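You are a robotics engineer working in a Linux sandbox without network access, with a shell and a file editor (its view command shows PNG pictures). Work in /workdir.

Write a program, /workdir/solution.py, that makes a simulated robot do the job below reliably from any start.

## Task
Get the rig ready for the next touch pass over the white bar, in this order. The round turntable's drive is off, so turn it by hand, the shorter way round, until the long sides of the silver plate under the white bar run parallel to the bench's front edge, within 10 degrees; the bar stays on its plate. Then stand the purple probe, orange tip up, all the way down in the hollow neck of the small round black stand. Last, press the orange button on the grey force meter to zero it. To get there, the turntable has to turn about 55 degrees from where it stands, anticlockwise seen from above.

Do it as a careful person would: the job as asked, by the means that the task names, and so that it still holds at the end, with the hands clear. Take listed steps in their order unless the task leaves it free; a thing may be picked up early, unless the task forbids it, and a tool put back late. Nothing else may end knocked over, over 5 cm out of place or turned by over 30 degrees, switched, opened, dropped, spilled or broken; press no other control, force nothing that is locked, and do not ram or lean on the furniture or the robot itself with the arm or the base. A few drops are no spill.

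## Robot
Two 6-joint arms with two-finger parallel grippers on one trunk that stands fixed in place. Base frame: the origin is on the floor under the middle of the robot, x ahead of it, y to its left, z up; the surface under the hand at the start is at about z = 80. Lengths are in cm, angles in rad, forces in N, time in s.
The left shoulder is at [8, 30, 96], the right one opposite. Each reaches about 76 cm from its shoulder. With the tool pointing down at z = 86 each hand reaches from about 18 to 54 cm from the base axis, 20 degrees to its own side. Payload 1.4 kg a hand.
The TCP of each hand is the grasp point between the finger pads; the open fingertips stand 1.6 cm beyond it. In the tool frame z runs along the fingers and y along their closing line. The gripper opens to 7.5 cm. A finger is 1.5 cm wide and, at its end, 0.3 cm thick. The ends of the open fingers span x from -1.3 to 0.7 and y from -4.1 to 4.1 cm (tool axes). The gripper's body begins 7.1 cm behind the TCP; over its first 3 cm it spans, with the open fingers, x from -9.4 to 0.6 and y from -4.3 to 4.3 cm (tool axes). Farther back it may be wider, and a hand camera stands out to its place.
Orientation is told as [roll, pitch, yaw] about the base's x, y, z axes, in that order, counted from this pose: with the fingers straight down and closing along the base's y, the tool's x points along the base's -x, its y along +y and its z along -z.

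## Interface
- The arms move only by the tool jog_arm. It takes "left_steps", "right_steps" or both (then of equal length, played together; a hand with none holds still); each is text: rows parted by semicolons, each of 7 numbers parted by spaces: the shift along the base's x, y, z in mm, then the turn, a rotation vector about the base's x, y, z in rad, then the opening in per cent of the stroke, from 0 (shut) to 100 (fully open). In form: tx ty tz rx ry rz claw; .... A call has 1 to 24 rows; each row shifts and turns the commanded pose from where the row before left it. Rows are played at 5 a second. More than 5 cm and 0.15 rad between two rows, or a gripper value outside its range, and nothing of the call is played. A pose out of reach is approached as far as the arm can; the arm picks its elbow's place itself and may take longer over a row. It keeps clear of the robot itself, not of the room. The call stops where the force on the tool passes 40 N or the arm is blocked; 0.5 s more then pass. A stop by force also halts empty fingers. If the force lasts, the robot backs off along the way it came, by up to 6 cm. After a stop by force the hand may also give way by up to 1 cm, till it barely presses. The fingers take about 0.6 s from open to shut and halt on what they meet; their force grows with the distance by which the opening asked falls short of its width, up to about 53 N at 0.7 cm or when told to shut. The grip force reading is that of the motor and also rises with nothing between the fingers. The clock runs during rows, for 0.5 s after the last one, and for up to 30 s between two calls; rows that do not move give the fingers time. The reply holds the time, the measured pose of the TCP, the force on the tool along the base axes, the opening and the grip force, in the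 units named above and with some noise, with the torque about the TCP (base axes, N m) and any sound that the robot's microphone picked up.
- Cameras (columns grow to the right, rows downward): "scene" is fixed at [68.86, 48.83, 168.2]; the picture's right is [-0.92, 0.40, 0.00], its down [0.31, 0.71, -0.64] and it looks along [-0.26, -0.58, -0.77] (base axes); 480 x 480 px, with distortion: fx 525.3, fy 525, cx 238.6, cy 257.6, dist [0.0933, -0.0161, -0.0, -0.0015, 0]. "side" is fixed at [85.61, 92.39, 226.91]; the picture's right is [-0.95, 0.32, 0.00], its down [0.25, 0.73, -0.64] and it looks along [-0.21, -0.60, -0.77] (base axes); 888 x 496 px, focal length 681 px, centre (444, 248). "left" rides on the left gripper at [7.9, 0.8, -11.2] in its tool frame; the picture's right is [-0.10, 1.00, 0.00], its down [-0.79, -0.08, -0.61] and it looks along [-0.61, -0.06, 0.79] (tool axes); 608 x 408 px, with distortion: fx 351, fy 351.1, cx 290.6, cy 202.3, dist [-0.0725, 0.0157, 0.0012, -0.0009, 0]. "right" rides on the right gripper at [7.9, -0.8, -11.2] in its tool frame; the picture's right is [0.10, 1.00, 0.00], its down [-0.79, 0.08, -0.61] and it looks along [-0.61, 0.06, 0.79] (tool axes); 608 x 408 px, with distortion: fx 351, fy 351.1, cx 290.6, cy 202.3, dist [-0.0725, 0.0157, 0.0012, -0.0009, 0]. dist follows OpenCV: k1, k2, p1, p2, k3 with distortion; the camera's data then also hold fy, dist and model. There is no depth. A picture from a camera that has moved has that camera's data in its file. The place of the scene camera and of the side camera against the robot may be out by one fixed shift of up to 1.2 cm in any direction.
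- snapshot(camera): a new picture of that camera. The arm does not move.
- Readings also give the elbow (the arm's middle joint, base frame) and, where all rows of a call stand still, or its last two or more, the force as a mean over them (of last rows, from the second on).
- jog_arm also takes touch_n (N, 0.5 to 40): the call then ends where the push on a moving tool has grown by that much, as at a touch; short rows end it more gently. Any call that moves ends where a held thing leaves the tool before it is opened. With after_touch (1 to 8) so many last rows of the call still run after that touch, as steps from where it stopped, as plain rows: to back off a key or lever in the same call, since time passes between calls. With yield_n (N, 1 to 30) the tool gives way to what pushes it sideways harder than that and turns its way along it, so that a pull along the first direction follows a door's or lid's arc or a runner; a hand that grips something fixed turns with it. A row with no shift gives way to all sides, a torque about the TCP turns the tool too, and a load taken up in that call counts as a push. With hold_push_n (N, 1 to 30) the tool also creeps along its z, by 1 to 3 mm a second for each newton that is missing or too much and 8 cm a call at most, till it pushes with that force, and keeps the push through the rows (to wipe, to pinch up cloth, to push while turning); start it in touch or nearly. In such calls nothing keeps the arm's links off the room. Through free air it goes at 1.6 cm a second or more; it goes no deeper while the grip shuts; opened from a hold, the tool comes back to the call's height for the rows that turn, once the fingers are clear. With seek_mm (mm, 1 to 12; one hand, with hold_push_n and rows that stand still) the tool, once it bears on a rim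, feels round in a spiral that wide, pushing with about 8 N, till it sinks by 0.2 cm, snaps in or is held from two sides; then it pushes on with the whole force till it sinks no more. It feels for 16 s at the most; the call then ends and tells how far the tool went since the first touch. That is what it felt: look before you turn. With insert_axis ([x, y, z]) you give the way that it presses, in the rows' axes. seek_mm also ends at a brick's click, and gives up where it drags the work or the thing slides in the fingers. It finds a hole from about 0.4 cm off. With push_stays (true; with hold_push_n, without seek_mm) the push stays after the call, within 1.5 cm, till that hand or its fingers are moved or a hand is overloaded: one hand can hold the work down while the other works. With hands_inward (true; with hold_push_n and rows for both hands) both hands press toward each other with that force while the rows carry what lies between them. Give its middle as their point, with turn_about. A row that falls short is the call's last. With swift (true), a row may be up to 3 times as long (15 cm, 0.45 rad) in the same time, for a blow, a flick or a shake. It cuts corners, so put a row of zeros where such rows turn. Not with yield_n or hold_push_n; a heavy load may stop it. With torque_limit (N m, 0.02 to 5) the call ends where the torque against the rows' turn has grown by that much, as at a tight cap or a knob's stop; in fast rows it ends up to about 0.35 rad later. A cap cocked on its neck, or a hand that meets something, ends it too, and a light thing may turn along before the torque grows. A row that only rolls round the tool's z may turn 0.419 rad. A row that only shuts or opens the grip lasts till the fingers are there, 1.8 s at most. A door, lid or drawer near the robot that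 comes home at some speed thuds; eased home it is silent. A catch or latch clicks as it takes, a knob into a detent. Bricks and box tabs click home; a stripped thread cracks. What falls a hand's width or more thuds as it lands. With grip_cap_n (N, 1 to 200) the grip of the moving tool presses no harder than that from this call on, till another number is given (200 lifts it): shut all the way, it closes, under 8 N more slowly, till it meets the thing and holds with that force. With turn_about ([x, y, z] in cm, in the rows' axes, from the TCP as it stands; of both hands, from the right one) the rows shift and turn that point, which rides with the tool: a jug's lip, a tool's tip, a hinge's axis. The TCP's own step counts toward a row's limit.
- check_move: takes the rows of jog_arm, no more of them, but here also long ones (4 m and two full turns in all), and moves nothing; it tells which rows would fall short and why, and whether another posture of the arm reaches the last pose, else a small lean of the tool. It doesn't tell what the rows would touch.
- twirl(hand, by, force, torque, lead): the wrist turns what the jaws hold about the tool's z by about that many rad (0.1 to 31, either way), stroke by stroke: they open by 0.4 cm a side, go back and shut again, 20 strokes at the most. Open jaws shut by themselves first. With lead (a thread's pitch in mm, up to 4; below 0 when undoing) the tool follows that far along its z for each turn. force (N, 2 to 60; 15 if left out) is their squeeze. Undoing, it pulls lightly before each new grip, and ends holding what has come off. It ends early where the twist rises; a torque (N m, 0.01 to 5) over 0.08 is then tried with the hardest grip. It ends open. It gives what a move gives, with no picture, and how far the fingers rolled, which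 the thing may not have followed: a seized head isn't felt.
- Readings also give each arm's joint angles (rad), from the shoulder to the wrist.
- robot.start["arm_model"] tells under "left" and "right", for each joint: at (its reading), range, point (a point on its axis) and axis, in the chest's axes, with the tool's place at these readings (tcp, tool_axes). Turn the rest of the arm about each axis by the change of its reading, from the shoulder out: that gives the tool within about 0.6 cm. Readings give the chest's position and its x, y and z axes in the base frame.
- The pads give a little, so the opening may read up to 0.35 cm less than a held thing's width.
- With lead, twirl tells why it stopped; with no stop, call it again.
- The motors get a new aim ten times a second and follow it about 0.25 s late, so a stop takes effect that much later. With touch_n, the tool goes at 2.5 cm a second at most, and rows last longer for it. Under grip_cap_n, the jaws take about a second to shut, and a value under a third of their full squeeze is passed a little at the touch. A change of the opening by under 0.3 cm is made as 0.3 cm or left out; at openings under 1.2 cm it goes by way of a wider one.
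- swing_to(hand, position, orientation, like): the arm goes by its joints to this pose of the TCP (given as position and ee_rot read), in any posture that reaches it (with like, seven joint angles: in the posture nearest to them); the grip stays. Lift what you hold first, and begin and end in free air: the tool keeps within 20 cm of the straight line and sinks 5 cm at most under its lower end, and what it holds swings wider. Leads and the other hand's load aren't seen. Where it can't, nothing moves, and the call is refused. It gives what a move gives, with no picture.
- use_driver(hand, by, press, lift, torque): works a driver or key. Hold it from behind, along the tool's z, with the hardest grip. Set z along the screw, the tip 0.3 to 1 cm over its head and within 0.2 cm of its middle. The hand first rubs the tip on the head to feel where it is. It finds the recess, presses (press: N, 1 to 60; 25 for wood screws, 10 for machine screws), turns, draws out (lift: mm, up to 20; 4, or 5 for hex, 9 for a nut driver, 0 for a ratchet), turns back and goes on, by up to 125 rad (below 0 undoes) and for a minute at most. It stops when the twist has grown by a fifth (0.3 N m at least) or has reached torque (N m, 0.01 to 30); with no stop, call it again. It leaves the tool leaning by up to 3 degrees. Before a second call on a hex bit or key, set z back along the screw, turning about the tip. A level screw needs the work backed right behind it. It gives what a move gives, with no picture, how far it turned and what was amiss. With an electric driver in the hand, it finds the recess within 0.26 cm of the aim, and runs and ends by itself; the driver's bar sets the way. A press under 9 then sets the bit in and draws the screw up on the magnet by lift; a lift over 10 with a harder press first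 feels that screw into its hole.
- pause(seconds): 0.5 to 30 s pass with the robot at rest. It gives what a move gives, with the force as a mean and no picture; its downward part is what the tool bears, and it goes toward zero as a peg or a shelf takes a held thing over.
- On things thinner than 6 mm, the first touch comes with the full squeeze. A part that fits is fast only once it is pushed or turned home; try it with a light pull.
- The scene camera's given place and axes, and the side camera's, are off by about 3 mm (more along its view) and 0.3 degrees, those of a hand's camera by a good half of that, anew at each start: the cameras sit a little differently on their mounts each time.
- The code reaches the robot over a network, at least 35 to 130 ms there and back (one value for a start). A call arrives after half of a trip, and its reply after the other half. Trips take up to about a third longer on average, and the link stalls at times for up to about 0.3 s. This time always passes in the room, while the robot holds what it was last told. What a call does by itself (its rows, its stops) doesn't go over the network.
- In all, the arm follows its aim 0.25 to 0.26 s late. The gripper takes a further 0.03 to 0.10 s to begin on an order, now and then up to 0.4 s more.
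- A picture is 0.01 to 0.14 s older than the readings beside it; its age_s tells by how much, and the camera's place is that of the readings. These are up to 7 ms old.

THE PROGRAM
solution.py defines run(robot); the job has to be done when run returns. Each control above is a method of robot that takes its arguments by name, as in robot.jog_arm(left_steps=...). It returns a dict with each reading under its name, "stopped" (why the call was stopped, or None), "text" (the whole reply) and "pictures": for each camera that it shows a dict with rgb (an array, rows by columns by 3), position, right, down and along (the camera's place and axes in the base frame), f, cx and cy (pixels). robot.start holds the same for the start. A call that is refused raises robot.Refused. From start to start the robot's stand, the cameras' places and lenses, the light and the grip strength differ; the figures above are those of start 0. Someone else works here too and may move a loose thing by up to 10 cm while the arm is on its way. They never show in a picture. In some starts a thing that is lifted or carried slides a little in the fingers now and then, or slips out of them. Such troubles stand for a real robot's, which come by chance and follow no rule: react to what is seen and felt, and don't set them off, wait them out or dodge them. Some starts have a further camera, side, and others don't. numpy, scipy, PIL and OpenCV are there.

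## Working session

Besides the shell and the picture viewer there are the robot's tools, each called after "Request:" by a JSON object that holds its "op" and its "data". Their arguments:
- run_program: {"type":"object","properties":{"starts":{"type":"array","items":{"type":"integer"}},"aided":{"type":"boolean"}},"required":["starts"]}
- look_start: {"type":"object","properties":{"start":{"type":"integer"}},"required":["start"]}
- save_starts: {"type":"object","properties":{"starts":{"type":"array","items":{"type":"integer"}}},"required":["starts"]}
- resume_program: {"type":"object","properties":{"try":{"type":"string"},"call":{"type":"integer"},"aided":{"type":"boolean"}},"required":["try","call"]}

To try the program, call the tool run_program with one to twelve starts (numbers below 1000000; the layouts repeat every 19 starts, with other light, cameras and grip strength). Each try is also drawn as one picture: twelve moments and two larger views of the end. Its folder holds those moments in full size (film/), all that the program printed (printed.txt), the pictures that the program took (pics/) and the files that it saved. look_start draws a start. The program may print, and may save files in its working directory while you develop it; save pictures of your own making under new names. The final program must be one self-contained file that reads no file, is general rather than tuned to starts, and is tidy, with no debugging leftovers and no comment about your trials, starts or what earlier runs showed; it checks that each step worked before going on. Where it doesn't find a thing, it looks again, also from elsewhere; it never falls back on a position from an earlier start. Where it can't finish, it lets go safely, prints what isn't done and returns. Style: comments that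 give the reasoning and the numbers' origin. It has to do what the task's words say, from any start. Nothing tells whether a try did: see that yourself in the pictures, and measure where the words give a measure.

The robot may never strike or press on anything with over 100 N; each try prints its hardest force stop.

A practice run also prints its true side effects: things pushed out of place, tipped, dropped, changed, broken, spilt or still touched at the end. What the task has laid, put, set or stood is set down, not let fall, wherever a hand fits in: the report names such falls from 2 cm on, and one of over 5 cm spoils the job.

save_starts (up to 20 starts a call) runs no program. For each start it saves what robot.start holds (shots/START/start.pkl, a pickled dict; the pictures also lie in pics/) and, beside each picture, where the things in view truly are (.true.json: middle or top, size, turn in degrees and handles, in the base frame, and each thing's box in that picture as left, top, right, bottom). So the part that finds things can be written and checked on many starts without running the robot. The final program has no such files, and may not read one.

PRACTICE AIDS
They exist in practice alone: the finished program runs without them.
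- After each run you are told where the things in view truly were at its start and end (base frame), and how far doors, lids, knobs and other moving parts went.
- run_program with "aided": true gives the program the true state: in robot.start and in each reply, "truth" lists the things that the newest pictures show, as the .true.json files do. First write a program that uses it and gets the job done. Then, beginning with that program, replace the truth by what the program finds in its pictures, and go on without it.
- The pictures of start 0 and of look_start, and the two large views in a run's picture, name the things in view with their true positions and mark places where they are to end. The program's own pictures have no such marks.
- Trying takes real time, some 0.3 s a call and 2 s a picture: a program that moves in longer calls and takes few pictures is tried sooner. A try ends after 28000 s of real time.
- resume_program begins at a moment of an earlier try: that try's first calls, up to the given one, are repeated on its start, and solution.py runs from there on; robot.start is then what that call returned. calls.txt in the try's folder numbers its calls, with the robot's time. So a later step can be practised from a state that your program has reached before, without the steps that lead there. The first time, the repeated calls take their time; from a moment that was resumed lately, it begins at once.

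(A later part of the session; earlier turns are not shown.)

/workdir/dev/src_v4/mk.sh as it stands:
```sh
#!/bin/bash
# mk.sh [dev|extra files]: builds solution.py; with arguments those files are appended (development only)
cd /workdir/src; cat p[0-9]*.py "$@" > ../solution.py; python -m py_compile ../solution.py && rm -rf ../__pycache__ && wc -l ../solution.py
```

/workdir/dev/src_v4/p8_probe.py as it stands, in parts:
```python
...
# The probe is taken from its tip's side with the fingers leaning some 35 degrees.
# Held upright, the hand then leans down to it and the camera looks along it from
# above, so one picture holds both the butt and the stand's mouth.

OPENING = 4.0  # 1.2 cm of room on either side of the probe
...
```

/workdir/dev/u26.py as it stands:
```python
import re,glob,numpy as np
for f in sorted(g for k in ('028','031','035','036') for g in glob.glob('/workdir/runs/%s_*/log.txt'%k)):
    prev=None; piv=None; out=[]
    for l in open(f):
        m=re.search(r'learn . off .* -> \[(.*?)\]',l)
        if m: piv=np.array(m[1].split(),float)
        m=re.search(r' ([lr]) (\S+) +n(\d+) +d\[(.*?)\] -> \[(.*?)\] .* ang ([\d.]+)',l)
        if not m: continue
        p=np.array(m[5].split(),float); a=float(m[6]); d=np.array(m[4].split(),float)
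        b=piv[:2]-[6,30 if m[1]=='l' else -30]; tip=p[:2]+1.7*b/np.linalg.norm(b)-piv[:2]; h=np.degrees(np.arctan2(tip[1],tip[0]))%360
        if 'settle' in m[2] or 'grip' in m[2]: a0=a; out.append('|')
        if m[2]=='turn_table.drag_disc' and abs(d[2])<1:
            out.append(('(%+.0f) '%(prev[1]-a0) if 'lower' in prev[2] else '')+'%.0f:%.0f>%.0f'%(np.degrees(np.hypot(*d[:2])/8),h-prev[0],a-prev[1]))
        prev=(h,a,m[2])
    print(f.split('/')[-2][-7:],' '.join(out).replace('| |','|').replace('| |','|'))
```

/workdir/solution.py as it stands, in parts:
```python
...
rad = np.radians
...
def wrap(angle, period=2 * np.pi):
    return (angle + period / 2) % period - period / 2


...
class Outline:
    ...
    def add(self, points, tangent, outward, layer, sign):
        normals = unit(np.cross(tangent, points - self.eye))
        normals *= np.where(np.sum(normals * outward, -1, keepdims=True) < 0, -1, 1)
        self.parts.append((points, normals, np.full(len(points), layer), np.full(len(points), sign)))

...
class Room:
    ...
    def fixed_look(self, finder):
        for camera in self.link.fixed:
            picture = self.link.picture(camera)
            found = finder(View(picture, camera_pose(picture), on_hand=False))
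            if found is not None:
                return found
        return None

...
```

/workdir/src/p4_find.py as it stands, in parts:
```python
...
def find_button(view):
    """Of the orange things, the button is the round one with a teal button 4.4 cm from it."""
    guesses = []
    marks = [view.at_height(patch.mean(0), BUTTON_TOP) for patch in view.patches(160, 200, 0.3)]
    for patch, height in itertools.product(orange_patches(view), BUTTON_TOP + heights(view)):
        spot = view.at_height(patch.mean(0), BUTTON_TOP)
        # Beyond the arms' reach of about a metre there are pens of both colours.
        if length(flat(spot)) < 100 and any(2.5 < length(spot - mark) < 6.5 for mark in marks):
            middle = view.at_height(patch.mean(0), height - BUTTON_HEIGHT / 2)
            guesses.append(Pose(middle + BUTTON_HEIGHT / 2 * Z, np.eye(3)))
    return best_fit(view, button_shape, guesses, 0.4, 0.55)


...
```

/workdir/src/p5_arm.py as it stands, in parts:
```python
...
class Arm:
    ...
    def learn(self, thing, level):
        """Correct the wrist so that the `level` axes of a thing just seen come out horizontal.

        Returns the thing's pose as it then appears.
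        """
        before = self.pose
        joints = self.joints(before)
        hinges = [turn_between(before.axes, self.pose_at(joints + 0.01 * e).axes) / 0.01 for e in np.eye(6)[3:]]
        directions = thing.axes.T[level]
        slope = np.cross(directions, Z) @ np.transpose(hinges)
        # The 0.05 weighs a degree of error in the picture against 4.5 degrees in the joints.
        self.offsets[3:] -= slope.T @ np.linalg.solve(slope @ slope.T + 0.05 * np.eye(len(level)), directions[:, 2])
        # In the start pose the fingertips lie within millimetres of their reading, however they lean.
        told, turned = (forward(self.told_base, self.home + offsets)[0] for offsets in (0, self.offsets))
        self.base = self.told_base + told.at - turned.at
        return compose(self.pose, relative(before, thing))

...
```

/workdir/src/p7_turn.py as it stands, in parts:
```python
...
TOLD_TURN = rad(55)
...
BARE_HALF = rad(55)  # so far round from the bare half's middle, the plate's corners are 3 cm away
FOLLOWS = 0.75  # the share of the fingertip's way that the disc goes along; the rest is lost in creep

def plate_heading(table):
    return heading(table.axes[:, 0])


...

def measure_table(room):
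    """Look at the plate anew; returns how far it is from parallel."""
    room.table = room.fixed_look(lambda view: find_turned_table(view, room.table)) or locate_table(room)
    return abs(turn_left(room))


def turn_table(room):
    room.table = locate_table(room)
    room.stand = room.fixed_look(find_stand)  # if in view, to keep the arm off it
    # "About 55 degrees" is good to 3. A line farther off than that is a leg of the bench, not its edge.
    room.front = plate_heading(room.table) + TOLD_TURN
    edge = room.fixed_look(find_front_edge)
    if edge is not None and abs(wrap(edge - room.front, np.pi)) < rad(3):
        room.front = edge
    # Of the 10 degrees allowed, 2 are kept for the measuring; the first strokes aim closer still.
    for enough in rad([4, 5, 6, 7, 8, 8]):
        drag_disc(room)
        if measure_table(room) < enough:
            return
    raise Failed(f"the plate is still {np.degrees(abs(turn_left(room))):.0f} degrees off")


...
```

Request:
{"op": "run_program", "data": {"starts": [131,101,102,103], "aided": true}}

```text
start 131: the program ran to its end; ended at 303 s after 145 calls; force stops 0; side effects: none; picture: runs/037_start131/film.png
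truly, at the start (base frame, cm): turntable middle [75.2, 4.7, 90.9], turned to 35.0 degrees (shut 0.0, open 90.0); touch probe middle [38.6, 15.0, 80.8], turned -90.0 degrees; probe stand well top [45.0, -5.0, 80.8], turned -90.0 degrees; tare button middle [62.5, -26.3, 85.2], slid to -0.0 (shut 0.0, open 0.4); rubber tip middle [32.1, 15.0, 80.8], turned -90.0 degrees; log button middle [58.7, -28.5, 85.2], slid to -0.0 (shut 0.0, open 0.4); plus jog button middle [59.2, 32.3, 85.6], slid to -0.0 (shut 0.0, open 0.4); minus jog button middle [59.2, 36.3, 85.6], slid to -0.0 (shut 0.0, open 0.4); unit dial middle [61.3, -35.3, 85.7], turned to -40.0 degrees (shut -40.0, open 40.0); sweep button middle [59.2, 40.7, 85.6], slid to -0.0 (shut 0.0, open 0.4); clear button middle [62.5, -30.7, 85.2], slid to -0.0 (shut 0.0, open 0.4); meter switch middle [61.3, -21.7, 85.7], turned to 60.0 degrees (shut 0.0, open 60.0); stop knob middle [64.3, 29.9, 87.9], slid to 0.0 (shut 0.0, open 0.8); home button middle [59.2, 44.7, 85.6], slid to -0.0 (shut 0.0, open 0.4); 20 g test weight middle [59.0, -46.3, 81.9], turned -90.0 degrees; probe stand middle [45.0, -5.0, 82.7], turned -90.0 degrees
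truly, at the end (base frame, cm): turntable middle [75.4, 5.0, 90.9], turned to 91.1 degrees (shut 0.0, open 90.0); touch probe middle [44.5, -6.7, 87.2], turned 51.0 degrees; probe stand well top [44.4, -6.5, 80.8], turned -86.0 degrees; tare button middle [62.5, -26.3, 85.2], slid to -0.0 (shut 0.0, open 0.4); home button middle [59.2, 44.7, 85.6], slid to -0.0 (shut 0.0, open 0.4); sweep button middle [59.2, 40.7, 85.6], slid to -0.0 (shut 0.0, open 0.4); go button middle [59.2, 48.7, 85.6], slid to -0.0 (shut 0.0, open 0.4); minus jog button middle [59.2, 36.3, 85.6], slid to -0.0 (shut 0.0, open 0.4); plus jog button middle [59.2, 32.3, 85.6], slid to -0.0 (shut 0.0, open 0.4); 20 g test weight middle [59.0, -46.3, 81.9], turned -90.0 degrees; 50 g test weight middle [59.0, -49.1, 82.2], turned -90.0 degrees; unit dial middle [61.3, -35.3, 85.7], turned to -40.0 degrees (shut -40.0, open 40.0); 100 g test weight middle [59.0, -52.5, 82.6], turned -90.0 degrees; log button middle [58.7, -28.5, 85.2], slid to -0.0 (shut 0.0, open 0.4); speed dial middle [63.9, 42.3, 86.1], turned to 40.0 degrees (shut -40.0, open 40.0); weight block middle [59.0, -51.9, 80.8], turned -90.0 degrees
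truly, parts that move: turntable turns from 0 (shut) to 90 (open) degrees: 35 at the start, 31.4 to 91.1 on the way, 91.1 at the end; tare button slides from 0 (shut) to 4 (open) mm: -0 at the start, -0 to 4 on the way, -0 at the end; log button slides from 0 (shut) to 4 (open) mm: -0 at the start, -0 to -0 on the way, -0 at the end; plus jog button slides from 0 (shut) to 4 (open) mm: -0 at the start, -0 to -0 on the way, -0 at the end; minus jog button slides from 0 (shut) to 4 (open) mm: -0 at the start, -0 to -0 on the way, -0 at the end; unit dial turns from -40 (shut) to 40 (open) degrees: -40 at the start, -40 to -40 on the way, -40 at the end; sweep button slides from 0 (shut) to 4 (open) mm: -0 at the start, -0 to -0 on the way, -0 at the end; clear button slides from 0 (shut) to 4 (open) mm: -0 at the start, -0 to -0 on the way, -0 at the end
Done: plate parallel to the front edge, probe in its stand, meter zeroed.

start 101: the program ran to its end; ended at 341 s after 150 calls; force stops 0; side effects: none; picture: runs/037_start101/film.png
truly, at the start (base frame, cm): turntable middle [80.2, 4.7, 90.9], turned to 35.0 degrees (shut 0.0, open 90.0); touch probe middle [43.6, 15.0, 80.8], turned -90.0 degrees; probe stand well top [50.0, -5.0, 80.8], turned -90.0 degrees; tare button middle [67.5, -26.3, 85.2], slid to -0.0 (shut 0.0, open 0.4); rubber tip middle [37.1, 15.0, 80.8], turned -90.0 degrees; log button middle [63.7, -28.5, 85.2], slid to -0.0 (shut 0.0, open 0.4); plus jog button middle [64.2, 32.3, 85.6], slid to -0.0 (shut 0.0, open 0.4); minus jog button middle [64.2, 36.3, 85.6], slid to -0.0 (shut 0.0, open 0.4); sweep button middle [64.2, 40.7, 85.6], slid to -0.0 (shut 0.0, open 0.4); unit dial middle [66.3, -35.3, 85.7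], turned to -40.0 degrees (shut -40.0, open 40.0); probe stand middle [50.0, -5.0, 82.7], turned -90.0 degrees; meter switch middle [66.3, -21.7, 85.7], turned to 60.0 degrees (shut 0.0, open 60.0); clear button middle [67.5, -30.7, 85.2], slid to -0.0 (shut 0.0, open 0.4); home button middle [64.2, 44.7, 85.6], slid to -0.0 (shut 0.0, open 0.4); stop knob middle [69.3, 29.9, 87.9], slid to 0.0 (shut 0.0, open 0.8); 20 g test weight middle [64.0, -46.3, 81.9], turned -90.0 degrees
truly, at the end (base frame, cm): turntable middle [80.4, 5.0, 90.9], turned to 90.7 degrees (shut 0.0, open 90.0); touch probe middle [50.0, -4.5, 87.2], turned -12.0 degrees; probe stand well top [49.9, -4.4, 80.8], turned -90.0 degrees; tare button middle [67.5, -26.3, 85.2], slid to -0.0 (shut 0.0, open 0.4); home button middle [64.2, 44.7, 85.6], slid to -0.0 (shut 0.0, open 0.4); sweep button middle [64.2, 40.7, 85.6], slid to -0.0 (shut 0.0, open 0.4); go button middle [64.2, 48.7, 85.6], slid to -0.0 (shut 0.0, open 0.4); minus jog button middle [64.2, 36.3, 85.6], slid to -0.0 (shut 0.0, open 0.4); plus jog button middle [64.2, 32.3, 85.6], slid to -0.0 (shut 0.0, open 0.4); 20 g test weight middle [64.0, -46.3, 81.9], turned -90.0 degrees; 50 g test weight middle [64.0, -49.1, 82.2], turned -90.0 degrees; log button middle [63.7, -28.5, 85.2], slid to -0.0 (shut 0.0, open 0.4); unit dial middle [66.3, -35.3, 85.7], turned to -40.0 degrees (shut -40.0, open 40.0); 100 g test weight middle [64.0, -52.5, 82.6], turned -90.0 degrees; weight block middle [64.0, -51.9, 80.8], turned -90.0 degrees; speed dial middle [68.9, 42.3, 86.1], turned to 40.0 degrees (shut -40.0, open 40.0)
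truly, parts that move: turntable turns from 0 (shut) to 90 (open) degrees: 35 at the start, 32.6 to 98.8 on the way, 90.7 at the end; tare button slides from 0 (shut) to 4 (open) mm: -0 at the start, -0 to 4 on the way, -0 at the end; log button slides from 0 (shut) to 4 (open) mm: -0 at the start, -0 to -0 on the way, -0 at the end; plus jog button slides from 0 (shut) to 4 (open) mm: -0 at the start, -0 to -0 on the way, -0 at the end; minus jog button slides from 0 (shut) to 4 (open) mm: -0 at the start, -0 to -0 on the way, -0 at the end; sweep button slides from 0 (shut) to 4 (open) mm: -0 at the start, -0 to -0 on the way, -0 at the end; unit dial turns from -40 (shut) to 40 (open) degrees: -40 at the start, -40 to -40 on the way, -40 at the end; meter switch turns from 0 (shut) to 60 (open) degrees: 60 at the start, 60 to 60 on the way, 60 at the end
Done: plate parallel to the front edge, probe in its stand, meter zeroed.

start 102: the program ran to its end; ended at 336 s after 151 calls; force stops 0; side effects: none; picture: runs/037_start102/film.png
truly, at the start (base frame, cm): turntable middle [75.2, 4.7, 90.9], turned to 35.0 degrees (shut 0.0, open 90.0); touch probe middle [38.6, 15.0, 80.8], turned -90.0 degrees; probe stand well top [45.0, -5.0, 80.8], turned -90.0 degrees; tare button middle [62.5, -26.3, 85.2], slid to -0.0 (shut 0.0, open 0.4); rubber tip middle [32.1, 15.0, 80.8], turned -90.0 degrees; log button middle [58.7, -28.5, 85.2], slid to -0.0 (shut 0.0, open 0.4); plus jog button middle [59.2, 32.3, 85.6], slid to -0.0 (shut 0.0, open 0.4); minus jog button middle [59.2, 36.3, 85.6], slid to -0.0 (shut 0.0, open 0.4); unit dial middle [61.3, -35.3, 85.7], turned to -40.0 degrees (shut -40.0, open 40.0); sweep button middle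 [59.2, 40.7, 85.6], slid to -0.0 (shut 0.0, open 0.4); clear button middle [62.5, -30.7, 85.2], slid to -0.0 (shut 0.0, open 0.4); meter switch middle [61.3, -21.7, 85.7], turned to 60.0 degrees (shut 0.0, open 60.0); home button middle [59.2, 44.7, 85.6], slid to -0.0 (shut 0.0, open 0.4); stop knob middle [64.3, 29.9, 87.9], slid to 0.0 (shut 0.0, open 0.8); 20 g test weight middle [59.0, -46.3, 81.9], turned -90.0 degrees; probe stand middle [45.0, -5.0, 82.7], turned -90.0 degrees
truly, at the end (base frame, cm): turntable middle [75.4, 5.0, 90.9], turned to 87.8 degrees (shut 0.0, open 90.0); touch probe middle [45.1, -5.9, 87.2], turned -169.0 degrees; probe stand well top [45.0, -6.0, 80.8], turned -90.0 degrees; tare button middle [62.5, -26.3, 85.2], slid to -0.0 (shut 0.0, open 0.4); sweep button middle [59.2, 40.7, 85.6], slid to -0.0 (shut 0.0, open 0.4); home button middle [59.2, 44.7, 85.6], slid to -0.0 (shut 0.0, open 0.4); minus jog button middle [59.2, 36.3, 85.6], slid to -0.0 (shut 0.0, open 0.4); go button middle [59.2, 48.7, 85.6], slid to -0.0 (shut 0.0, open 0.4); plus jog button middle [59.2, 32.3, 85.6], slid to -0.0 (shut 0.0, open 0.4); 20 g test weight middle [59.0, -46.3, 81.9], turned -90.0 degrees; 50 g test weight middle [59.0, -49.1, 82.2], turned -90.0 degrees; 100 g test weight middle [59.0, -52.5, 82.6], turned -90.0 degrees; unit dial middle [61.3, -35.3, 85.7], turned to -40.0 degrees (shut -40.0, open 40.0); speed dial middle [63.9, 42.3, 86.1], turned to 40.0 degrees (shut -40.0, open 40.0); log button middle [58.7, -28.5, 85.2], slid to -0.0 (shut 0.0, open 0.4); weight block middle [59.0, -51.9, 80.8], turned -90.0 degrees
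truly, parts that move: turntable turns from 0 (shut) to 90 (open) degrees: 35 at the start, 32.1 to 100 on the way, 87.8 at the end; tare button slides from 0 (shut) to 4 (open) mm: -0 at the start, -0 to 4 on the way, -0 at the end; log button slides from 0 (shut) to 4 (open) mm: -0 at the start, -0 to -0 on the way, -0 at the end; plus jog button slides from 0 (shut) to 4 (open) mm: -0 at the start, -0 to -0 on the way, -0 at the end; minus jog button slides from 0 (shut) to 4 (open) mm: -0 at the start, -0 to -0 on the way, -0 at the end; unit dial turns from -40 (shut) to 40 (open) degrees: -40 at the start, -40 to -40 on the way, -40 at the end; sweep button slides from 0 (shut) to 4 (open) mm: -0 at the start, -0 to -0 on the way, -0 at the end; clear button slides from 0 (shut) to 4 (open) mm: -0 at the start, -0 to -0 on the way, -0 at the end
Done: plate parallel to the front edge, probe in its stand, meter zeroed.

start 103: the program ran to its end; ended at 449 s after 179 calls; force stops 0; side effects: none; picture: runs/037_start103/film.png
truly, at the start (base frame, cm): turntable middle [80.2, -0.3, 90.9], turned to 35.0 degrees (shut 0.0, open 90.0); touch probe middle [43.6, 10.0, 80.8], turned -90.0 degrees; probe stand well top [50.0, -10.0, 80.8], turned -90.0 degrees; tare button middle [67.5, -31.3, 85.2], slid to -0.0 (shut 0.0, open 0.4); rubber tip middle [37.1, 10.0, 80.8], turned -90.0 degrees; probe stand middle [50.0, -10.0, 82.7], turned -90.0 degrees; log button middle [63.7, -33.5, 85.2], slid to -0.0 (shut 0.0, open 0.4); minus jog button middle [64.2, 31.3, 85.6], slid to -0.0 (shut 0.0, open 0.4); plus jog button middle [64.2, 27.3, 85.6], slid to -0.0 (shut 0.0, open 0.4); sweep button middle [64.2, 35.7, 85.6], slid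 to -0.0 (shut 0.0, open 0.4); home button middle [64.2, 39.7, 85.6], slid to -0.0 (shut 0.0, open 0.4); meter switch middle [66.3, -26.7, 85.7], turned to 60.0 degrees (shut 0.0, open 60.0); go button middle [64.2, 43.7, 85.6], slid to -0.0 (shut 0.0, open 0.4); clear button middle [67.5, -35.7, 85.2], slid to -0.0 (shut 0.0, open 0.4); unit dial middle [66.3, -40.3, 85.7], turned to -40.0 degrees (shut -40.0, open 40.0); stop knob middle [69.3, 24.9, 87.9], slid to 0.0 (shut 0.0, open 0.8)
truly, at the end (base frame, cm): turntable middle [80.4, 0.0, 90.9], turned to 87.7 degrees (shut 0.0, open 90.0); touch probe middle [50.0, -10.1, 87.2], turned -89.0 degrees; probe stand well top [49.9, -10.2, 80.8], turned -90.0 degrees; tare button middle [67.5, -31.3, 85.2], slid to -0.0 (shut 0.0, open 0.4); go button middle [64.2, 43.7, 85.6], slid to -0.0 (shut 0.0, open 0.4); home button middle [64.2, 39.7, 85.6], slid to -0.0 (shut 0.0, open 0.4); sweep button middle [64.2, 35.7, 85.6], slid to -0.0 (shut 0.0, open 0.4); log button middle [63.7, -33.5, 85.2], slid to -0.0 (shut 0.0, open 0.4); minus jog button middle [64.2, 31.3, 85.6], slid to -0.0 (shut 0.0, open 0.4); unit dial middle [66.3, -40.3, 85.7], turned to -40.0 degrees (shut -40.0, open 40.0); 20 g test weight middle [64.0, -51.3, 81.9], turned -90.0 degrees; plus jog button middle [64.2, 27.3, 85.6], slid to -0.0 (shut 0.0, open 0.4); 50 g test weight middle [64.0, -54.1, 82.2], turned -90.0 degrees; clear button middle [67.5, -35.7, 85.2], slid to -0.0 (shut 0.0, open 0.4); 100 g test weight middle [64.0, -57.5, 82.6], turned -90.0 degrees; speed dial middle [68.9, 37.3, 86.1], turned to 40.0 degrees (shut -40.0, open 40.0)
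truly, parts that move: turntable turns from 0 (shut) to 90 (open) degrees: 35 at the start, 32.7 to 95.7 on the way, 87.7 at the end; tare button slides from 0 (shut) to 4 (open) mm: -0 at the start, -0 to 4 on the way, -0 at the end; log button slides from 0 (shut) to 4 (open) mm: -0 at the start, -0 to -0 on the way, -0 at the end; minus jog button slides from 0 (shut) to 4 (open) mm: -0 at the start, -0 to -0 on the way, -0 at the end; plus jog button slides from 0 (shut) to 4 (open) mm: -0 at the start, -0 to -0 on the way, -0 at the end; sweep button slides from 0 (shut) to 4 (open) mm: -0 at the start, -0 to -0 on the way, -0 at the end; home button slides from 0 (shut) to 4 (open) mm: -0 at the start, -0 to -0 on the way, -0 at the end; meter switch turns from 0 (shut) to 60 (open) degrees: 60 at the start, 60 to 60 on the way, 60 at the end
Done: plate parallel to the front edge, probe in its stand, meter zeroed.
```

```bash
cd /workdir/dev; sed -i "s/('028','031','035','036')/sys.argv[1].split(',')/; s/^import re,/import sys,re,/" u26.py; python u26.py 037 | cut -c1-220; cd ..; python dev/u20.py 036,037; grep -h "None" runs/037_*/log.txt | sed 's/[0-9]*_//2' | awk '{print $1}' | sort | uniq -c
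```

```text
tart101 | (-1) 30:23>16 30:31>27 16:16>13 5:5>5 | (+0) 10:-6>-1 6:-4>-3 3:-2>-2
tart102 | (-1) 29:26>21 29:31>25 14:15>12 4:4>4 | (+0) 10:-2>-0 9:-7>-5 4:-6>-5
tart103 | (-1) 30:23>17 30:28>23 19:19>14 5:5>4 | (+0) 7:-2>-1 6:-4>-3 3:-4>-3
tart131 | (-4) 30:27>21 30:32>26 13:13>8 3:3>2
036_start100 - probe [45. 20.]/180 stand [45.  0.] picks l slips 0 stops 0 entries 1 None ['turned_table', 'seated_probe'] slide 0.8 drags 2 press 1
036_start104 - probe [45. 20.]/180 stand [45.  0.] picks l slips 0 stops 0 entries 1 None ['turned_table', 'seated_probe'] slide 0.5 drags 2 press 1
036_start131 - probe [45. 15.]/180 stand [45. -5.] picks r slips 0 stops 0 entries 1 None ['turned_table', 'turned_table', 'turned_table', 'turned_table', 'turned_table', 'turned_table', 'mouth', 'seated_probe'] slide 0.5 drags 6 press 1
037_start101 - probe [50. 15.]/180 stand [50. -5.] picks l slips 0 stops 0 entries 1 None ['seated_probe'] slide 0.6 drags 2 press 1
037_start102 - probe [45. 15.]/180 stand [45. -5.] picks r slips 0 stops 0 entries 1 None ['mouth', 'seated_probe'] slide 0.5 drags 2 press 1
037_start103 - probe [50. 10.]/180 [48. -4.]/149 stand [ 50. -10.] picks rr slips 1 stops 0 entries 1 None ['table', 'seated_probe'] slide 0.5 drags 2 press 1
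037_start131 - probe [45. 15.]/180 stand [45. -5.] picks r slips 0 stops 0 entries 2 None ['neck', 'mouth', 'seated_probe'] slide 0.5 drags 1 press 1
      2 find_mouth
      1 find_neck
      4 find_seatedprobe
      1 find_table
```

```bash
cd /workdir; sed -i 's/^FOLLOWS = 0.75 /FOLLOWS = 0.8 /' src/p7_turn.py; grep -n -B8 -A12 "STOP" runs/037_start103/log.txt | cut -c1-210; grep -B3 -A3 "find_table .*None" runs/037_start103/log.txt | cut -c1-150
```

```text
99- 82 t269 r pick_up.lower        n1  d[-0.09 -0.04 -0.5 ] -> [43.29 10.35 81.82] w4.0 butt [50.  10.  80.8] tilt 90 dir 180 st [50.0, -10.0]
100- 83 t270 r pick_up.lower        n1  d[-0.1  -0.05 -0.5 ] -> [43.28 10.35 81.8 ] w4.0 butt [50.  10.  80.8] tilt 90 dir 180 st [50.0, -10.0]
101- 84 t271 r pick_up.relax        n1  d[0.09 0.05 0.47] -> [43.26 10.36 81.84] w4.0 butt [50.  10.  80.8] tilt 90 dir 180 st [50.0, -10.0]
102- 85 t273 r pick_up.grip         n4  d[0. 0. 0.] -> [43.32 10.53 81.85] w1.4 butt [50.  10.4 80.8] tilt 90 dir -179 st [50.0, -10.0]
103- 86 t274 r rise.relax           n1  d[0.09 0.05 0.47] -> [43.3  10.5  81.89] w1.4 butt [50.  10.2 80.8] tilt 90 dir 180 st [50.0, -10.0]
104- 87 t275 r pick_up.rise         n4  d[0.   0.   3.96] -> [42.94  9.99 83.6 ] w1.4 butt [49.6  9.7 82.2] tilt 88 dir 180 st [50.0, -10.0]
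105- 88 t277 r pick_up.rise         n3  d[0.   0.   2.25] -> [43.08 10.14 86.02] w1.4 butt [49.7  9.8 84.6] tilt 88 dir 180 st [50.0, -10.0]
106-    find_held_probe 089_right: [-5.85 -0.01  4.78] z[ 0.82  0.   -0.57] x0.0 [47/61] 0.0s
107: 90 t280 r approach_stand.travel n19 d[  0.21 -22.19  10.17] -> [44.22 -5.04 91.82] w0.0 butt [48.21 -3.55 80.8 ] tilt 90 dir 149 st [50.0, -10.0] HEARD thud STOP stopped in row 12 (right hand): the held th
108- 91 t285 r locate.park          n18 d[ -9.49 -38.31   5.84] -> [ 34.32 -42.86  97.9 ] w0.0
109- 92 t289 l face.travel          n15 d[  7.68 -31.99  -3.74] -> [41.77 12.14 94.29] w0.0 butt [48.21 -3.55 80.8 ] tilt 90 dir 149 st [50.0, -10.0]
110-    find_stand 093_left: [ 50.8  -11.35  80.04] z[-0.06  0.    1.  ] x0.0 [200/216 200/216] 2.6s
111-    learn l off [ 5.6 -0.4 -2.2] -> [ 49.98 -10.7   79.23]
112-    find_stand 093_left: [ 49.97 -10.7   79.24] z[-0.  0.  1.] x-0.0 [200/216 200/216] 2.6s
113-    learn l off [ 5.8 -0.4 -2.2] -> [ 49.91 -10.64  79.16]
114- 94 t298 l locate.park          n16 d[-7.99 32.46  4.33] -> [34.06 42.69 97.67] w0.0
115- 95 t302 l face.travel          n16 d[  8.   -32.92  -3.81] -> [41.73 12.32 94.31] w0.0 butt [48.21 -3.55 80.8 ] tilt 90 dir 149 st [50.0, -10.0]
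116-    find_lying_probe 096_left: [48.19 -3.84 80.16] z[-0.84  0.55  0.04] x-31.2 [61/61 61/61] 0.3s
117-    learn l off [ 3.6 -0.6 -2.2] -> [48.53 -4.58 80.99]
118-    find_lying_probe 096_left: [48.53 -4.58 80.99] z[-0.84  0.55  0.  ] x-8.8 [61/61 61/61] 0.3s
119-    learn l off [ 3.5 -0.6 -2.2] -> [48.55 -4.62 81.04]
  1 t3 l locate.park          n10 d[-5.8  12.99  9.38] -> [34.19 42.86 97.74] w7.5 st [50.0, -10.0]
  2 t5 r locate.park          n10 d[ -5.8  -13.28   9.55] -> [ 34.29 -43.06  97.78] w7.5 butt [50.  10.  80.8] tilt 90 dir 180
  3 t10 l face.travel          n20 d[ 22.76 -35.     6.87] -> [ 56.65   8.33 105.19] w7.5 butt [50.  10.  80.8] tilt 90 dir 180 st [50.0, -10.0]
    find_table 004_left: None [41/76 38/82] 72.0s
  5 t43 l face.travel          n9  d[-0.04 14.33  1.08] -> [ 56.99  22.07 105.34] w7.5 butt [50.  10.  80.8] tilt 90 dir 180
    find_table 006_left: [81.19 -1.12 94.27] z[-0.12 -0.03  0.99] x31.3 [48/53 33/66] 41.4s
    learn l off [ 6.2 -2.  -1.7] -> [79.98 -1.02 90.52]
```

View /workdir/runs/037_start103/film.png

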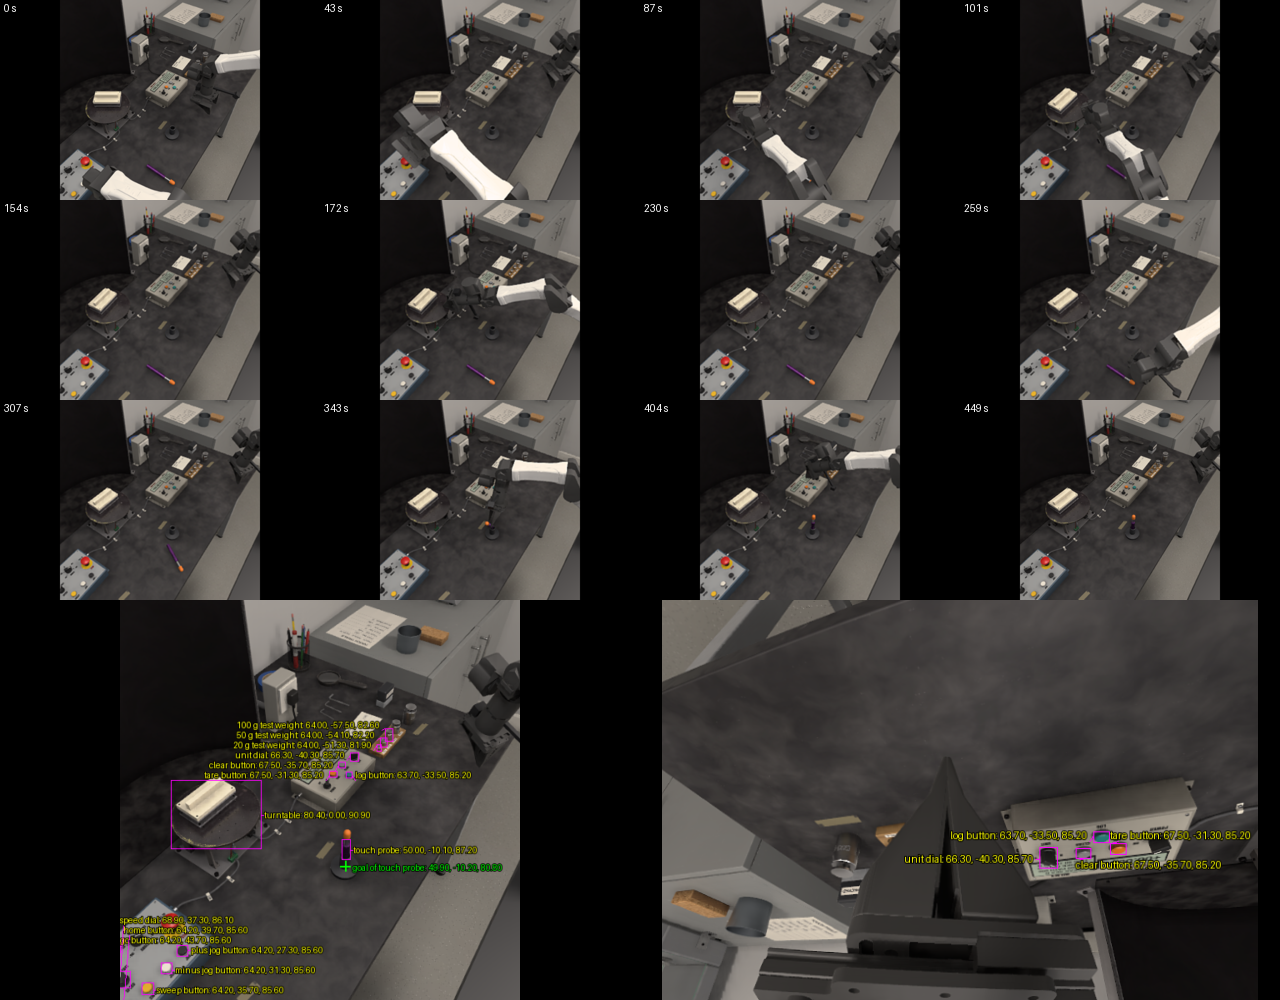

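```bash
cd /workdir; python - <<'E'
def sub(f,a,b):
    s=open(f).read(); assert s.count(a)==1,(f,a,s.count(a)); open(f,'w').write(s.replace(a,b))
sub('src/p7_turn.py','''    # "About 55 degrees" is good to 3. A line farther off than that is a leg of the bench, not its edge.
    room.front = plate_heading(room.table) + TOLD_TURN
    edge = room.fixed_look(find_front_edge)
    if edge is not None and abs(wrap(edge - room.front, np.pi)) < rad(3):
        room.front = edge
''','''    room.front = front_heading(room)
''')
sub('src/p7_turn.py','''def measure_table(room):
''','''def front_heading(room):
    """The middle one of three estimates, so that none can mislead alone.

    They are the turn that the task names, the edge as seen (a leg of the bench
    can pass for it) and the base's y axis, since the robot faces the bench.
    """
    told = plate_heading(room.table) + TOLD_TURN
    estimates = np.array([told, room.fixed_look(find_front_edge) or told, np.pi / 2])
    return np.median(estimates % np.pi)


def measure_table(room):
''')
sub('src/p7_turn.py',"# the share of the fingertip's way that the disc goes along; the rest is lost in creep","# the share of the fingertip's way, as the arm reads it, that the disc goes along")
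sub('src/p4_find.py',"# Beyond the arms' reach of about a metre there are pens of both colours.","# Pens and the like have these colours too, so ask no farther than the arms reach.")
sub('src/p5_arm.py',"# In the start pose the","# In the home pose the")
sub('src/p8_probe.py','''# Held upright, the hand then leans down to it and the camera looks along it from
# above, so one picture holds both the butt and the stand's mouth.
''','''# With the probe upright the camera then looks along it from above, so one picture
# holds both the butt and the stand's mouth. It goes in tilted, like a peg into a
# tight hole, and is set upright once its butt is inside.
''')
E
src/mk.sh; awk 'length>120{print FILENAME":"FNR": "length}' src/p*.py; python - <<'E'
import ast,re,collections
src=open('/workdir/solution.py').read(); t=ast.parse(src)
names=collections.Counter(re.findall(r'[A-Za-z_]\w*',re.sub(r'#.*','',src)))
defs=set()
for n in ast.walk(t):
    if isinstance(n,(ast.FunctionDef,ast.ClassDef)): defs.add(n.name)
    if isinstance(n,ast.Name) and isinstance(n.ctx,ast.Store): defs.add(n.id)
    if isinstance(n,ast.Attribute) and isinstance(n.ctx,ast.Store): defs.add(n.attr)
    if isinstance(n,ast.alias): defs.add((n.asname or n.name))
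print([d for d in defs if names[d]<2])
for f in ast.walk(t):
    if isinstance(f,ast.FunctionDef):
        st={n.id for n in ast.walk(f) if isinstance(n,ast.Name) and isinstance(n.ctx,ast.Store)}|{a.arg for a in f.args.args}
        ld={n.id for n in ast.walk(f) if isinstance(n,ast.Name) and isinstance(n.ctx,ast.Load)}
        if st-ld-{'_','self'}: print(f.name,st-ld)
E
grep -n -i "trial\|start[ s]\|run[s ]\|earlier\|debug\|tried" solution.py | cut -c1-150; src/mk.sh harness.py
```

```text
1477 ../solution.py
['run']
113:PURPLE_END, TIP_START = 9.25, 11.95  # from the probe's butt
244:    shape.flanks(TIP_START + 0.2, PROBE_LENGTH - TIP_RADIUS, TIP_RADIUS, 4, ORANGE, -1)
355:            # An edge of either sign also answers to grain, so it starts from below zero.
491:        tried = view.shows(places + STAND_TOP * Z) & (length(places - view.eye) < (50 if view.on_hand else np.inf))
492:        scores = np.zeros(tried.shape)
493:        scores[tried] = view.sweep(stand_shape, places[tried], np.eye(3), 0.22, 14)
544:            start = compose(hand, Pose(grip - length(held.at) * axes[:, 2], axes))
739:            self.excess = np.zeros(3)  # after a stop the command starts anew from the measured pose
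754:        start = self.pose
1074:    starts = heading(room.table.axes[:, 1]) + span(BARE_HALF - rad(14), rad(5))
1076:    for arm, start, lean in itertools.product(room.arms, starts, rad(np.arange(45, 81, 5))):
1077:        table, phases = tables.get(arm, room.table), start + np.linspace(0, way, 3)
1084:    for _, arm, table, axes, start in sorted(options, key=lambda option: -option[0]):
1105:        arm, axes, start = plan_drag(room, tables, turn_left(room))
1194:    It starts at a lookout so many cm aside; from 7.5 cm on, the whole stand shows beside the fingers.
1447:    """The later steps passed close by the work of the earlier ones, so look at it once more."""
1543 ../solution.py
```

Request:
{"op": "run_program", "data": {"starts": [500,501,502,503,504,505,506,507,508,509,510,511]}}

```text
start 500: the program ran to its end; ended at 134 s after 103 calls; force stops 0; side effects: none; picture: runs/038_start500/film.png
truly, at the start (base frame, cm): turntable middle [80.2, 4.7, 90.9], turned to 35.0 degrees (shut 0.0, open 90.0); touch probe middle [43.6, 15.0, 80.8], turned -90.0 degrees; probe stand well top [50.0, -5.0, 80.8], turned -90.0 degrees; tare button middle [67.5, -26.3, 85.2], slid to -0.0 (shut 0.0, open 0.4); rubber tip middle [37.1, 15.0, 80.8], turned -90.0 degrees; log button middle [63.7, -28.5, 85.2], slid to -0.0 (shut 0.0, open 0.4); plus jog button middle [64.2, 32.3, 85.6], slid to -0.0 (shut 0.0, open 0.4); minus jog button middle [64.2, 36.3, 85.6], slid to -0.0 (shut 0.0, open 0.4); sweep button middle [64.2, 40.7, 85.6], slid to -0.0 (shut 0.0, open 0.4); unit dial middle [66.3, -35.3, 85.7], turned to -40.0 degrees (shut -40.0, open 40.0); clear button middle [67.5, -30.7, 85.2], slid to -0.0 (shut 0.0, open 0.4);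 meter switch middle [66.3, -21.7, 85.7], turned to 60.0 degrees (shut 0.0, open 60.0); probe stand middle [50.0, -5.0, 82.7], turned -90.0 degrees; home button middle [64.2, 44.7, 85.6], slid to -0.0 (shut 0.0, open 0.4); stop knob middle [69.3, 29.9, 87.9], slid to 0.0 (shut 0.0, open 0.8); 20 g test weight middle [64.0, -46.3, 81.9], turned -90.0 degrees
truly, at the end (base frame, cm): turntable middle [80.4, 5.0, 90.9], turned to 92.5 degrees (shut 0.0, open 90.0); touch probe middle [49.9, -4.6, 87.2], turned 113.0 degrees; probe stand well top [49.8, -4.6, 80.8], turned -90.0 degrees; tare button middle [67.5, -26.3, 85.2], slid to -0.0 (shut 0.0, open 0.4); home button middle [64.2, 44.7, 85.6], slid to -0.0 (shut 0.0, open 0.4); sweep button middle [64.2, 40.7, 85.6], slid to -0.0 (shut 0.0, open 0.4); go button middle [64.2, 48.7, 85.6], slid to -0.0 (shut 0.0, open 0.4); minus jog button middle [64.2, 36.3, 85.6], slid to -0.0 (shut 0.0, open 0.4); 20 g test weight middle [64.0, -46.3, 81.9], turned -90.0 degrees; 50 g test weight middle [64.0, -49.1, 82.2], turned -90.0 degrees; plus jog button middle [64.2, 32.3, 85.6], slid to -0.0 (shut 0.0, open 0.4); unit dial middle [66.3, -35.3, 85.7], turned to -40.0 degrees (shut -40.0, open 40.0); log button middle [63.7, -28.5, 85.2], slid to -0.0 (shut 0.0, open 0.4); 100 g test weight middle [64.0, -52.5, 82.6], turned -90.0 degrees; weight block middle [64.0, -51.9, 80.8], turned -90.0 degrees; 200 g test weight middle [64.0, -56.5, 83.1], turned -90.0 degrees
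truly, parts that move: turntable turns from 0 (shut) to 90 (open) degrees: 35 at the start, 32.5 to 92.5 on the way, 92.5 at the end; tare button slides from 0 (shut) to 4 (open) mm: -0 at the start, -0 to 4 on the way, -0 at the end; log button slides from 0 (shut) to 4 (open) mm: -0 at the start, -0 to -0 on the way, -0 at the end; plus jog button slides from 0 (shut) to 4 (open) mm: -0 at the start, -0 to -0 on the way, -0 at the end; minus jog button slides from 0 (shut) to 4 (open) mm: -0 at the start, -0 to -0 on the way, -0 at the end; sweep button slides from 0 (shut) to 4 (open) mm: -0 at the start, -0 to -0 on the way, -0 at the end; unit dial turns from -40 (shut) to 40 (open) degrees: -40 at the start, -40 to -40 on the way, -40 at the end; clear button slides from 0 (shut) to 4 (open) mm: -0 at the start, -0 to -0 on the way, -0 at the end
Done: plate parallel to the front edge, probe in its stand, meter zeroed.

start 501: the program ran to its end; ended at 150 s after 106 calls; force stops 0; side effects: none; picture: runs/038_start501/film.png
truly, at the start (base frame, cm): turntable middle [75.2, 4.7, 90.9], turned to 35.0 degrees (shut 0.0, open 90.0); touch probe middle [38.6, 15.0, 80.8], turned -90.0 degrees; probe stand well top [45.0, -5.0, 80.8], turned -90.0 degrees; tare button middle [62.5, -26.3, 85.2], slid to -0.0 (shut 0.0, open 0.4); rubber tip middle [32.1, 15.0, 80.8], turned -90.0 degrees; log button middle [58.7, -28.5, 85.2], slid to -0.0 (shut 0.0, open 0.4); plus jog button middle [59.2, 32.3, 85.6], slid to -0.0 (shut 0.0, open 0.4); minus jog button middle [59.2, 36.3, 85.6], slid to -0.0 (shut 0.0, open 0.4); sweep button middle [59.2, 40.7, 85.6], slid to -0.0 (shut 0.0, open 0.4); unit dial middle [61.3, -35.3, 85.7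], turned to -40.0 degrees (shut -40.0, open 40.0); clear button middle [62.5, -30.7, 85.2], slid to -0.0 (shut 0.0, open 0.4); meter switch middle [61.3, -21.7, 85.7], turned to 60.0 degrees (shut 0.0, open 60.0); home button middle [59.2, 44.7, 85.6], slid to -0.0 (shut 0.0, open 0.4); stop knob middle [64.3, 29.9, 87.9], slid to 0.0 (shut 0.0, open 0.8); 20 g test weight middle [59.0, -46.3, 81.9], turned -90.0 degrees; probe stand middle [45.0, -5.0, 82.7], turned -90.0 degrees
truly, at the end (base frame, cm): turntable middle [75.4, 5.0, 90.9], turned to 89.5 degrees (shut 0.0, open 90.0); touch probe middle [44.8, -5.2, 87.2], turned 50.0 degrees; probe stand well top [44.9, -5.1, 80.8], turned -90.0 degrees; tare button middle [62.5, -26.3, 85.2], slid to -0.0 (shut 0.0, open 0.4); home button middle [59.2, 44.7, 85.6], slid to -0.0 (shut 0.0, open 0.4); sweep button middle [59.2, 40.7, 85.6], slid to -0.0 (shut 0.0, open 0.4); go button middle [59.2, 48.7, 85.6], slid to -0.0 (shut 0.0, open 0.4); minus jog button middle [59.2, 36.3, 85.6], slid to -0.0 (shut 0.0, open 0.4); 20 g test weight middle [59.0, -46.3, 81.9], turned -90.0 degrees; 50 g test weight middle [59.0, -49.1, 82.2], turned -90.0 degrees; plus jog button middle [59.2, 32.3, 85.6], slid to -0.0 (shut 0.0, open 0.4); unit dial middle [61.3, -35.3, 85.7], turned to -40.0 degrees (shut -40.0, open 40.0); 100 g test weight middle [59.0, -52.5, 82.6], turned -90.0 degrees; log button middle [58.7, -28.5, 85.2], slid to -0.0 (shut 0.0, open 0.4); weight block middle [59.0, -51.9, 80.8], turned -90.0 degrees; 200 g test weight middle [59.0, -56.5, 83.1], turned -90.0 degrees
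truly, parts that move: turntable turns from 0 (shut) to 90 (open) degrees: 35 at the start, 32.9 to 89.5 on the way, 89.5 at the end; tare button slides from 0 (shut) to 4 (open) mm: -0 at the start, -0 to 4 on the way, -0 at the end; log button slides from 0 (shut) to 4 (open) mm: -0 at the start, -0 to -0 on the way, -0 at the end; plus jog button slides from 0 (shut) to 4 (open) mm: -0 at the start, -0 to -0 on the way, -0 at the end; minus jog button slides from 0 (shut) to 4 (open) mm: -0 at the start, -0 to -0 on the way, -0 at the end; sweep button slides from 0 (shut) to 4 (open) mm: -0 at the start, -0 to -0 on the way, -0 at the end; unit dial turns from -40 (shut) to 40 (open) degrees: -40 at the start, -40 to -40 on the way, -40 at the end; clear button slides from 0 (shut) to 4 (open) mm: -0 at the start, -0 to -0 on the way, -0 at the end
Done: plate parallel to the front edge, probe in its stand, meter zeroed.

start 502: the program ran to its end; ended at 129 s after 104 calls; force stops 0; side effects: none; picture: runs/038_start502/film.png
truly, at the start (base frame, cm): turntable middle [80.2, -0.3, 90.9], turned to 35.0 degrees (shut 0.0, open 90.0); touch probe middle [43.6, 10.0, 80.8], turned -90.0 degrees; probe stand well top [50.0, -10.0, 80.8], turned -90.0 degrees; tare button middle [67.5, -31.3, 85.2], slid to -0.0 (shut 0.0, open 0.4); rubber tip middle [37.1, 10.0, 80.8], turned -90.0 degrees; probe stand middle [50.0, -10.0, 82.7], turned -90.0 degrees; log button middle [63.7, -33.5, 85.2], slid to -0.0 (shut 0.0, open 0.4); minus jog button middle [64.2, 31.3, 85.6], slid to -0.0 (shut 0.0, open 0.4); plus jog button middle [64.2, 27.3, 85.6], slid to -0.0 (shut 0.0, open 0.4); sweep button middle [64.2, 35.7, 85.6], slid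 to -0.0 (shut 0.0, open 0.4); home button middle [64.2, 39.7, 85.6], slid to -0.0 (shut 0.0, open 0.4); meter switch middle [66.3, -26.7, 85.7], turned to 60.0 degrees (shut 0.0, open 60.0); clear button middle [67.5, -35.7, 85.2], slid to -0.0 (shut 0.0, open 0.4); unit dial middle [66.3, -40.3, 85.7], turned to -40.0 degrees (shut -40.0, open 40.0); stop knob middle [69.3, 24.9, 87.9], slid to 0.0 (shut 0.0, open 0.8); speed dial middle [68.9, 37.3, 86.1], turned to 40.0 degrees (shut -40.0, open 40.0)
truly, at the end (base frame, cm): turntable middle [80.4, 0.0, 90.9], turned to 92.4 degrees (shut 0.0, open 90.0); touch probe middle [50.2, -10.2, 87.2], turned -163.0 degrees; probe stand well top [50.2, -10.1, 80.8], turned -90.0 degrees; tare button middle [67.5, -31.3, 85.2], slid to -0.0 (shut 0.0, open 0.4); home button middle [64.2, 39.7, 85.6], slid to -0.0 (shut 0.0, open 0.4); sweep button middle [64.2, 35.7, 85.6], slid to -0.0 (shut 0.0, open 0.4); log button middle [63.7, -33.5, 85.2], slid to -0.0 (shut 0.0, open 0.4); minus jog button middle [64.2, 31.3, 85.6], slid to -0.0 (shut 0.0, open 0.4); unit dial middle [66.3, -40.3, 85.7], turned to -40.0 degrees (shut -40.0, open 40.0); 20 g test weight middle [64.0, -51.3, 81.9], turned -90.0 degrees; plus jog button middle [64.2, 27.3, 85.6], slid to -0.0 (shut 0.0, open 0.4); 50 g test weight middle [64.0, -54.1, 82.2], turned -90.0 degrees; drive switch middle [68.9, 43.3, 86.1], turned to 0.0 degrees (shut 0.0, open 60.0); clear button middle [67.5, -35.7, 85.2], slid to -0.0 (shut 0.0, open 0.4); speed dial middle [68.9, 37.3, 86.1], turned to 40.0 degrees (shut -40.0, open 40.0); 100 g test weight middle [64.0, -57.5, 82.6], turned -90.0 degrees
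truly, parts that move: turntable turns from 0 (shut) to 90 (open) degrees: 35 at the start, 33 to 92.4 on the way, 92.4 at the end; tare button slides from 0 (shut) to 4 (open) mm: -0 at the start, -0 to 4 on the way, -0 at the end; log button slides from 0 (shut) to 4 (open) mm: -0 at the start, -0 to -0 on the way, -0 at the end; minus jog button slides from 0 (shut) to 4 (open) mm: -0 at the start, -0 to -0 on the way, -0 at the end; plus jog button slides from 0 (shut) to 4 (open) mm: -0 at the start, -0 to -0 on the way, -0 at the end; sweep button slides from 0 (shut) to 4 (open) mm: -0 at the start, -0 to -0 on the way, -0 at the end; home button slides from 0 (shut) to 4 (open) mm: -0 at the start, -0 to -0 on the way, -0 at the end; meter switch turns from 0 (shut) to 60 (open) degrees: 60 at the start, 60 to 60 on the way, 60 at the end
Done: plate parallel to the front edge, probe in its stand, meter zeroed.

start 503: the program ran to its end; ended at 143 s after 105 calls; force stops 0; side effects: none; picture: runs/038_start503/film.png
truly, at the start (base frame, cm): turntable middle [75.2, 9.7, 90.9], turned to 35.0 degrees (shut 0.0, open 90.0); touch probe middle [38.6, 20.0, 80.8], turned -90.0 degrees; probe stand well top [45.0, 0.0, 80.8], turned -90.0 degrees; tare button middle [62.5, -21.3, 85.2], slid to -0.0 (shut 0.0, open 0.4); rubber tip middle [32.1, 20.0, 80.8], turned -90.0 degrees; log button middle [58.7, -23.5, 85.2], slid to -0.0 (shut 0.0, open 0.4); plus jog button middle [59.2, 37.3, 85.6], slid to -0.0 (shut 0.0, open 0.4); unit dial middle [61.3, -30.3, 85.7], turned to -40.0 degrees (shut -40.0, open 40.0); minus jog button middle [59.2, 41.3, 85.6], slid to -0.0 (shut 0.0, open 0.4); 20 g test weight middle [59.0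, -41.3, 81.9], turned -90.0 degrees; clear button middle [62.5, -25.7, 85.2], slid to -0.0 (shut 0.0, open 0.4); 50 g test weight middle [59.0, -44.1, 82.2], turned -90.0 degrees; stop knob middle [64.3, 34.9, 87.9], slid to 0.0 (shut 0.0, open 0.8); sweep button middle [59.2, 45.7, 85.6], slid to -0.0 (shut 0.0, open 0.4); meter switch middle [61.3, -16.7, 85.7], turned to 60.0 degrees (shut 0.0, open 60.0); weight block middle [59.0, -46.9, 80.8], turned -90.0 degrees
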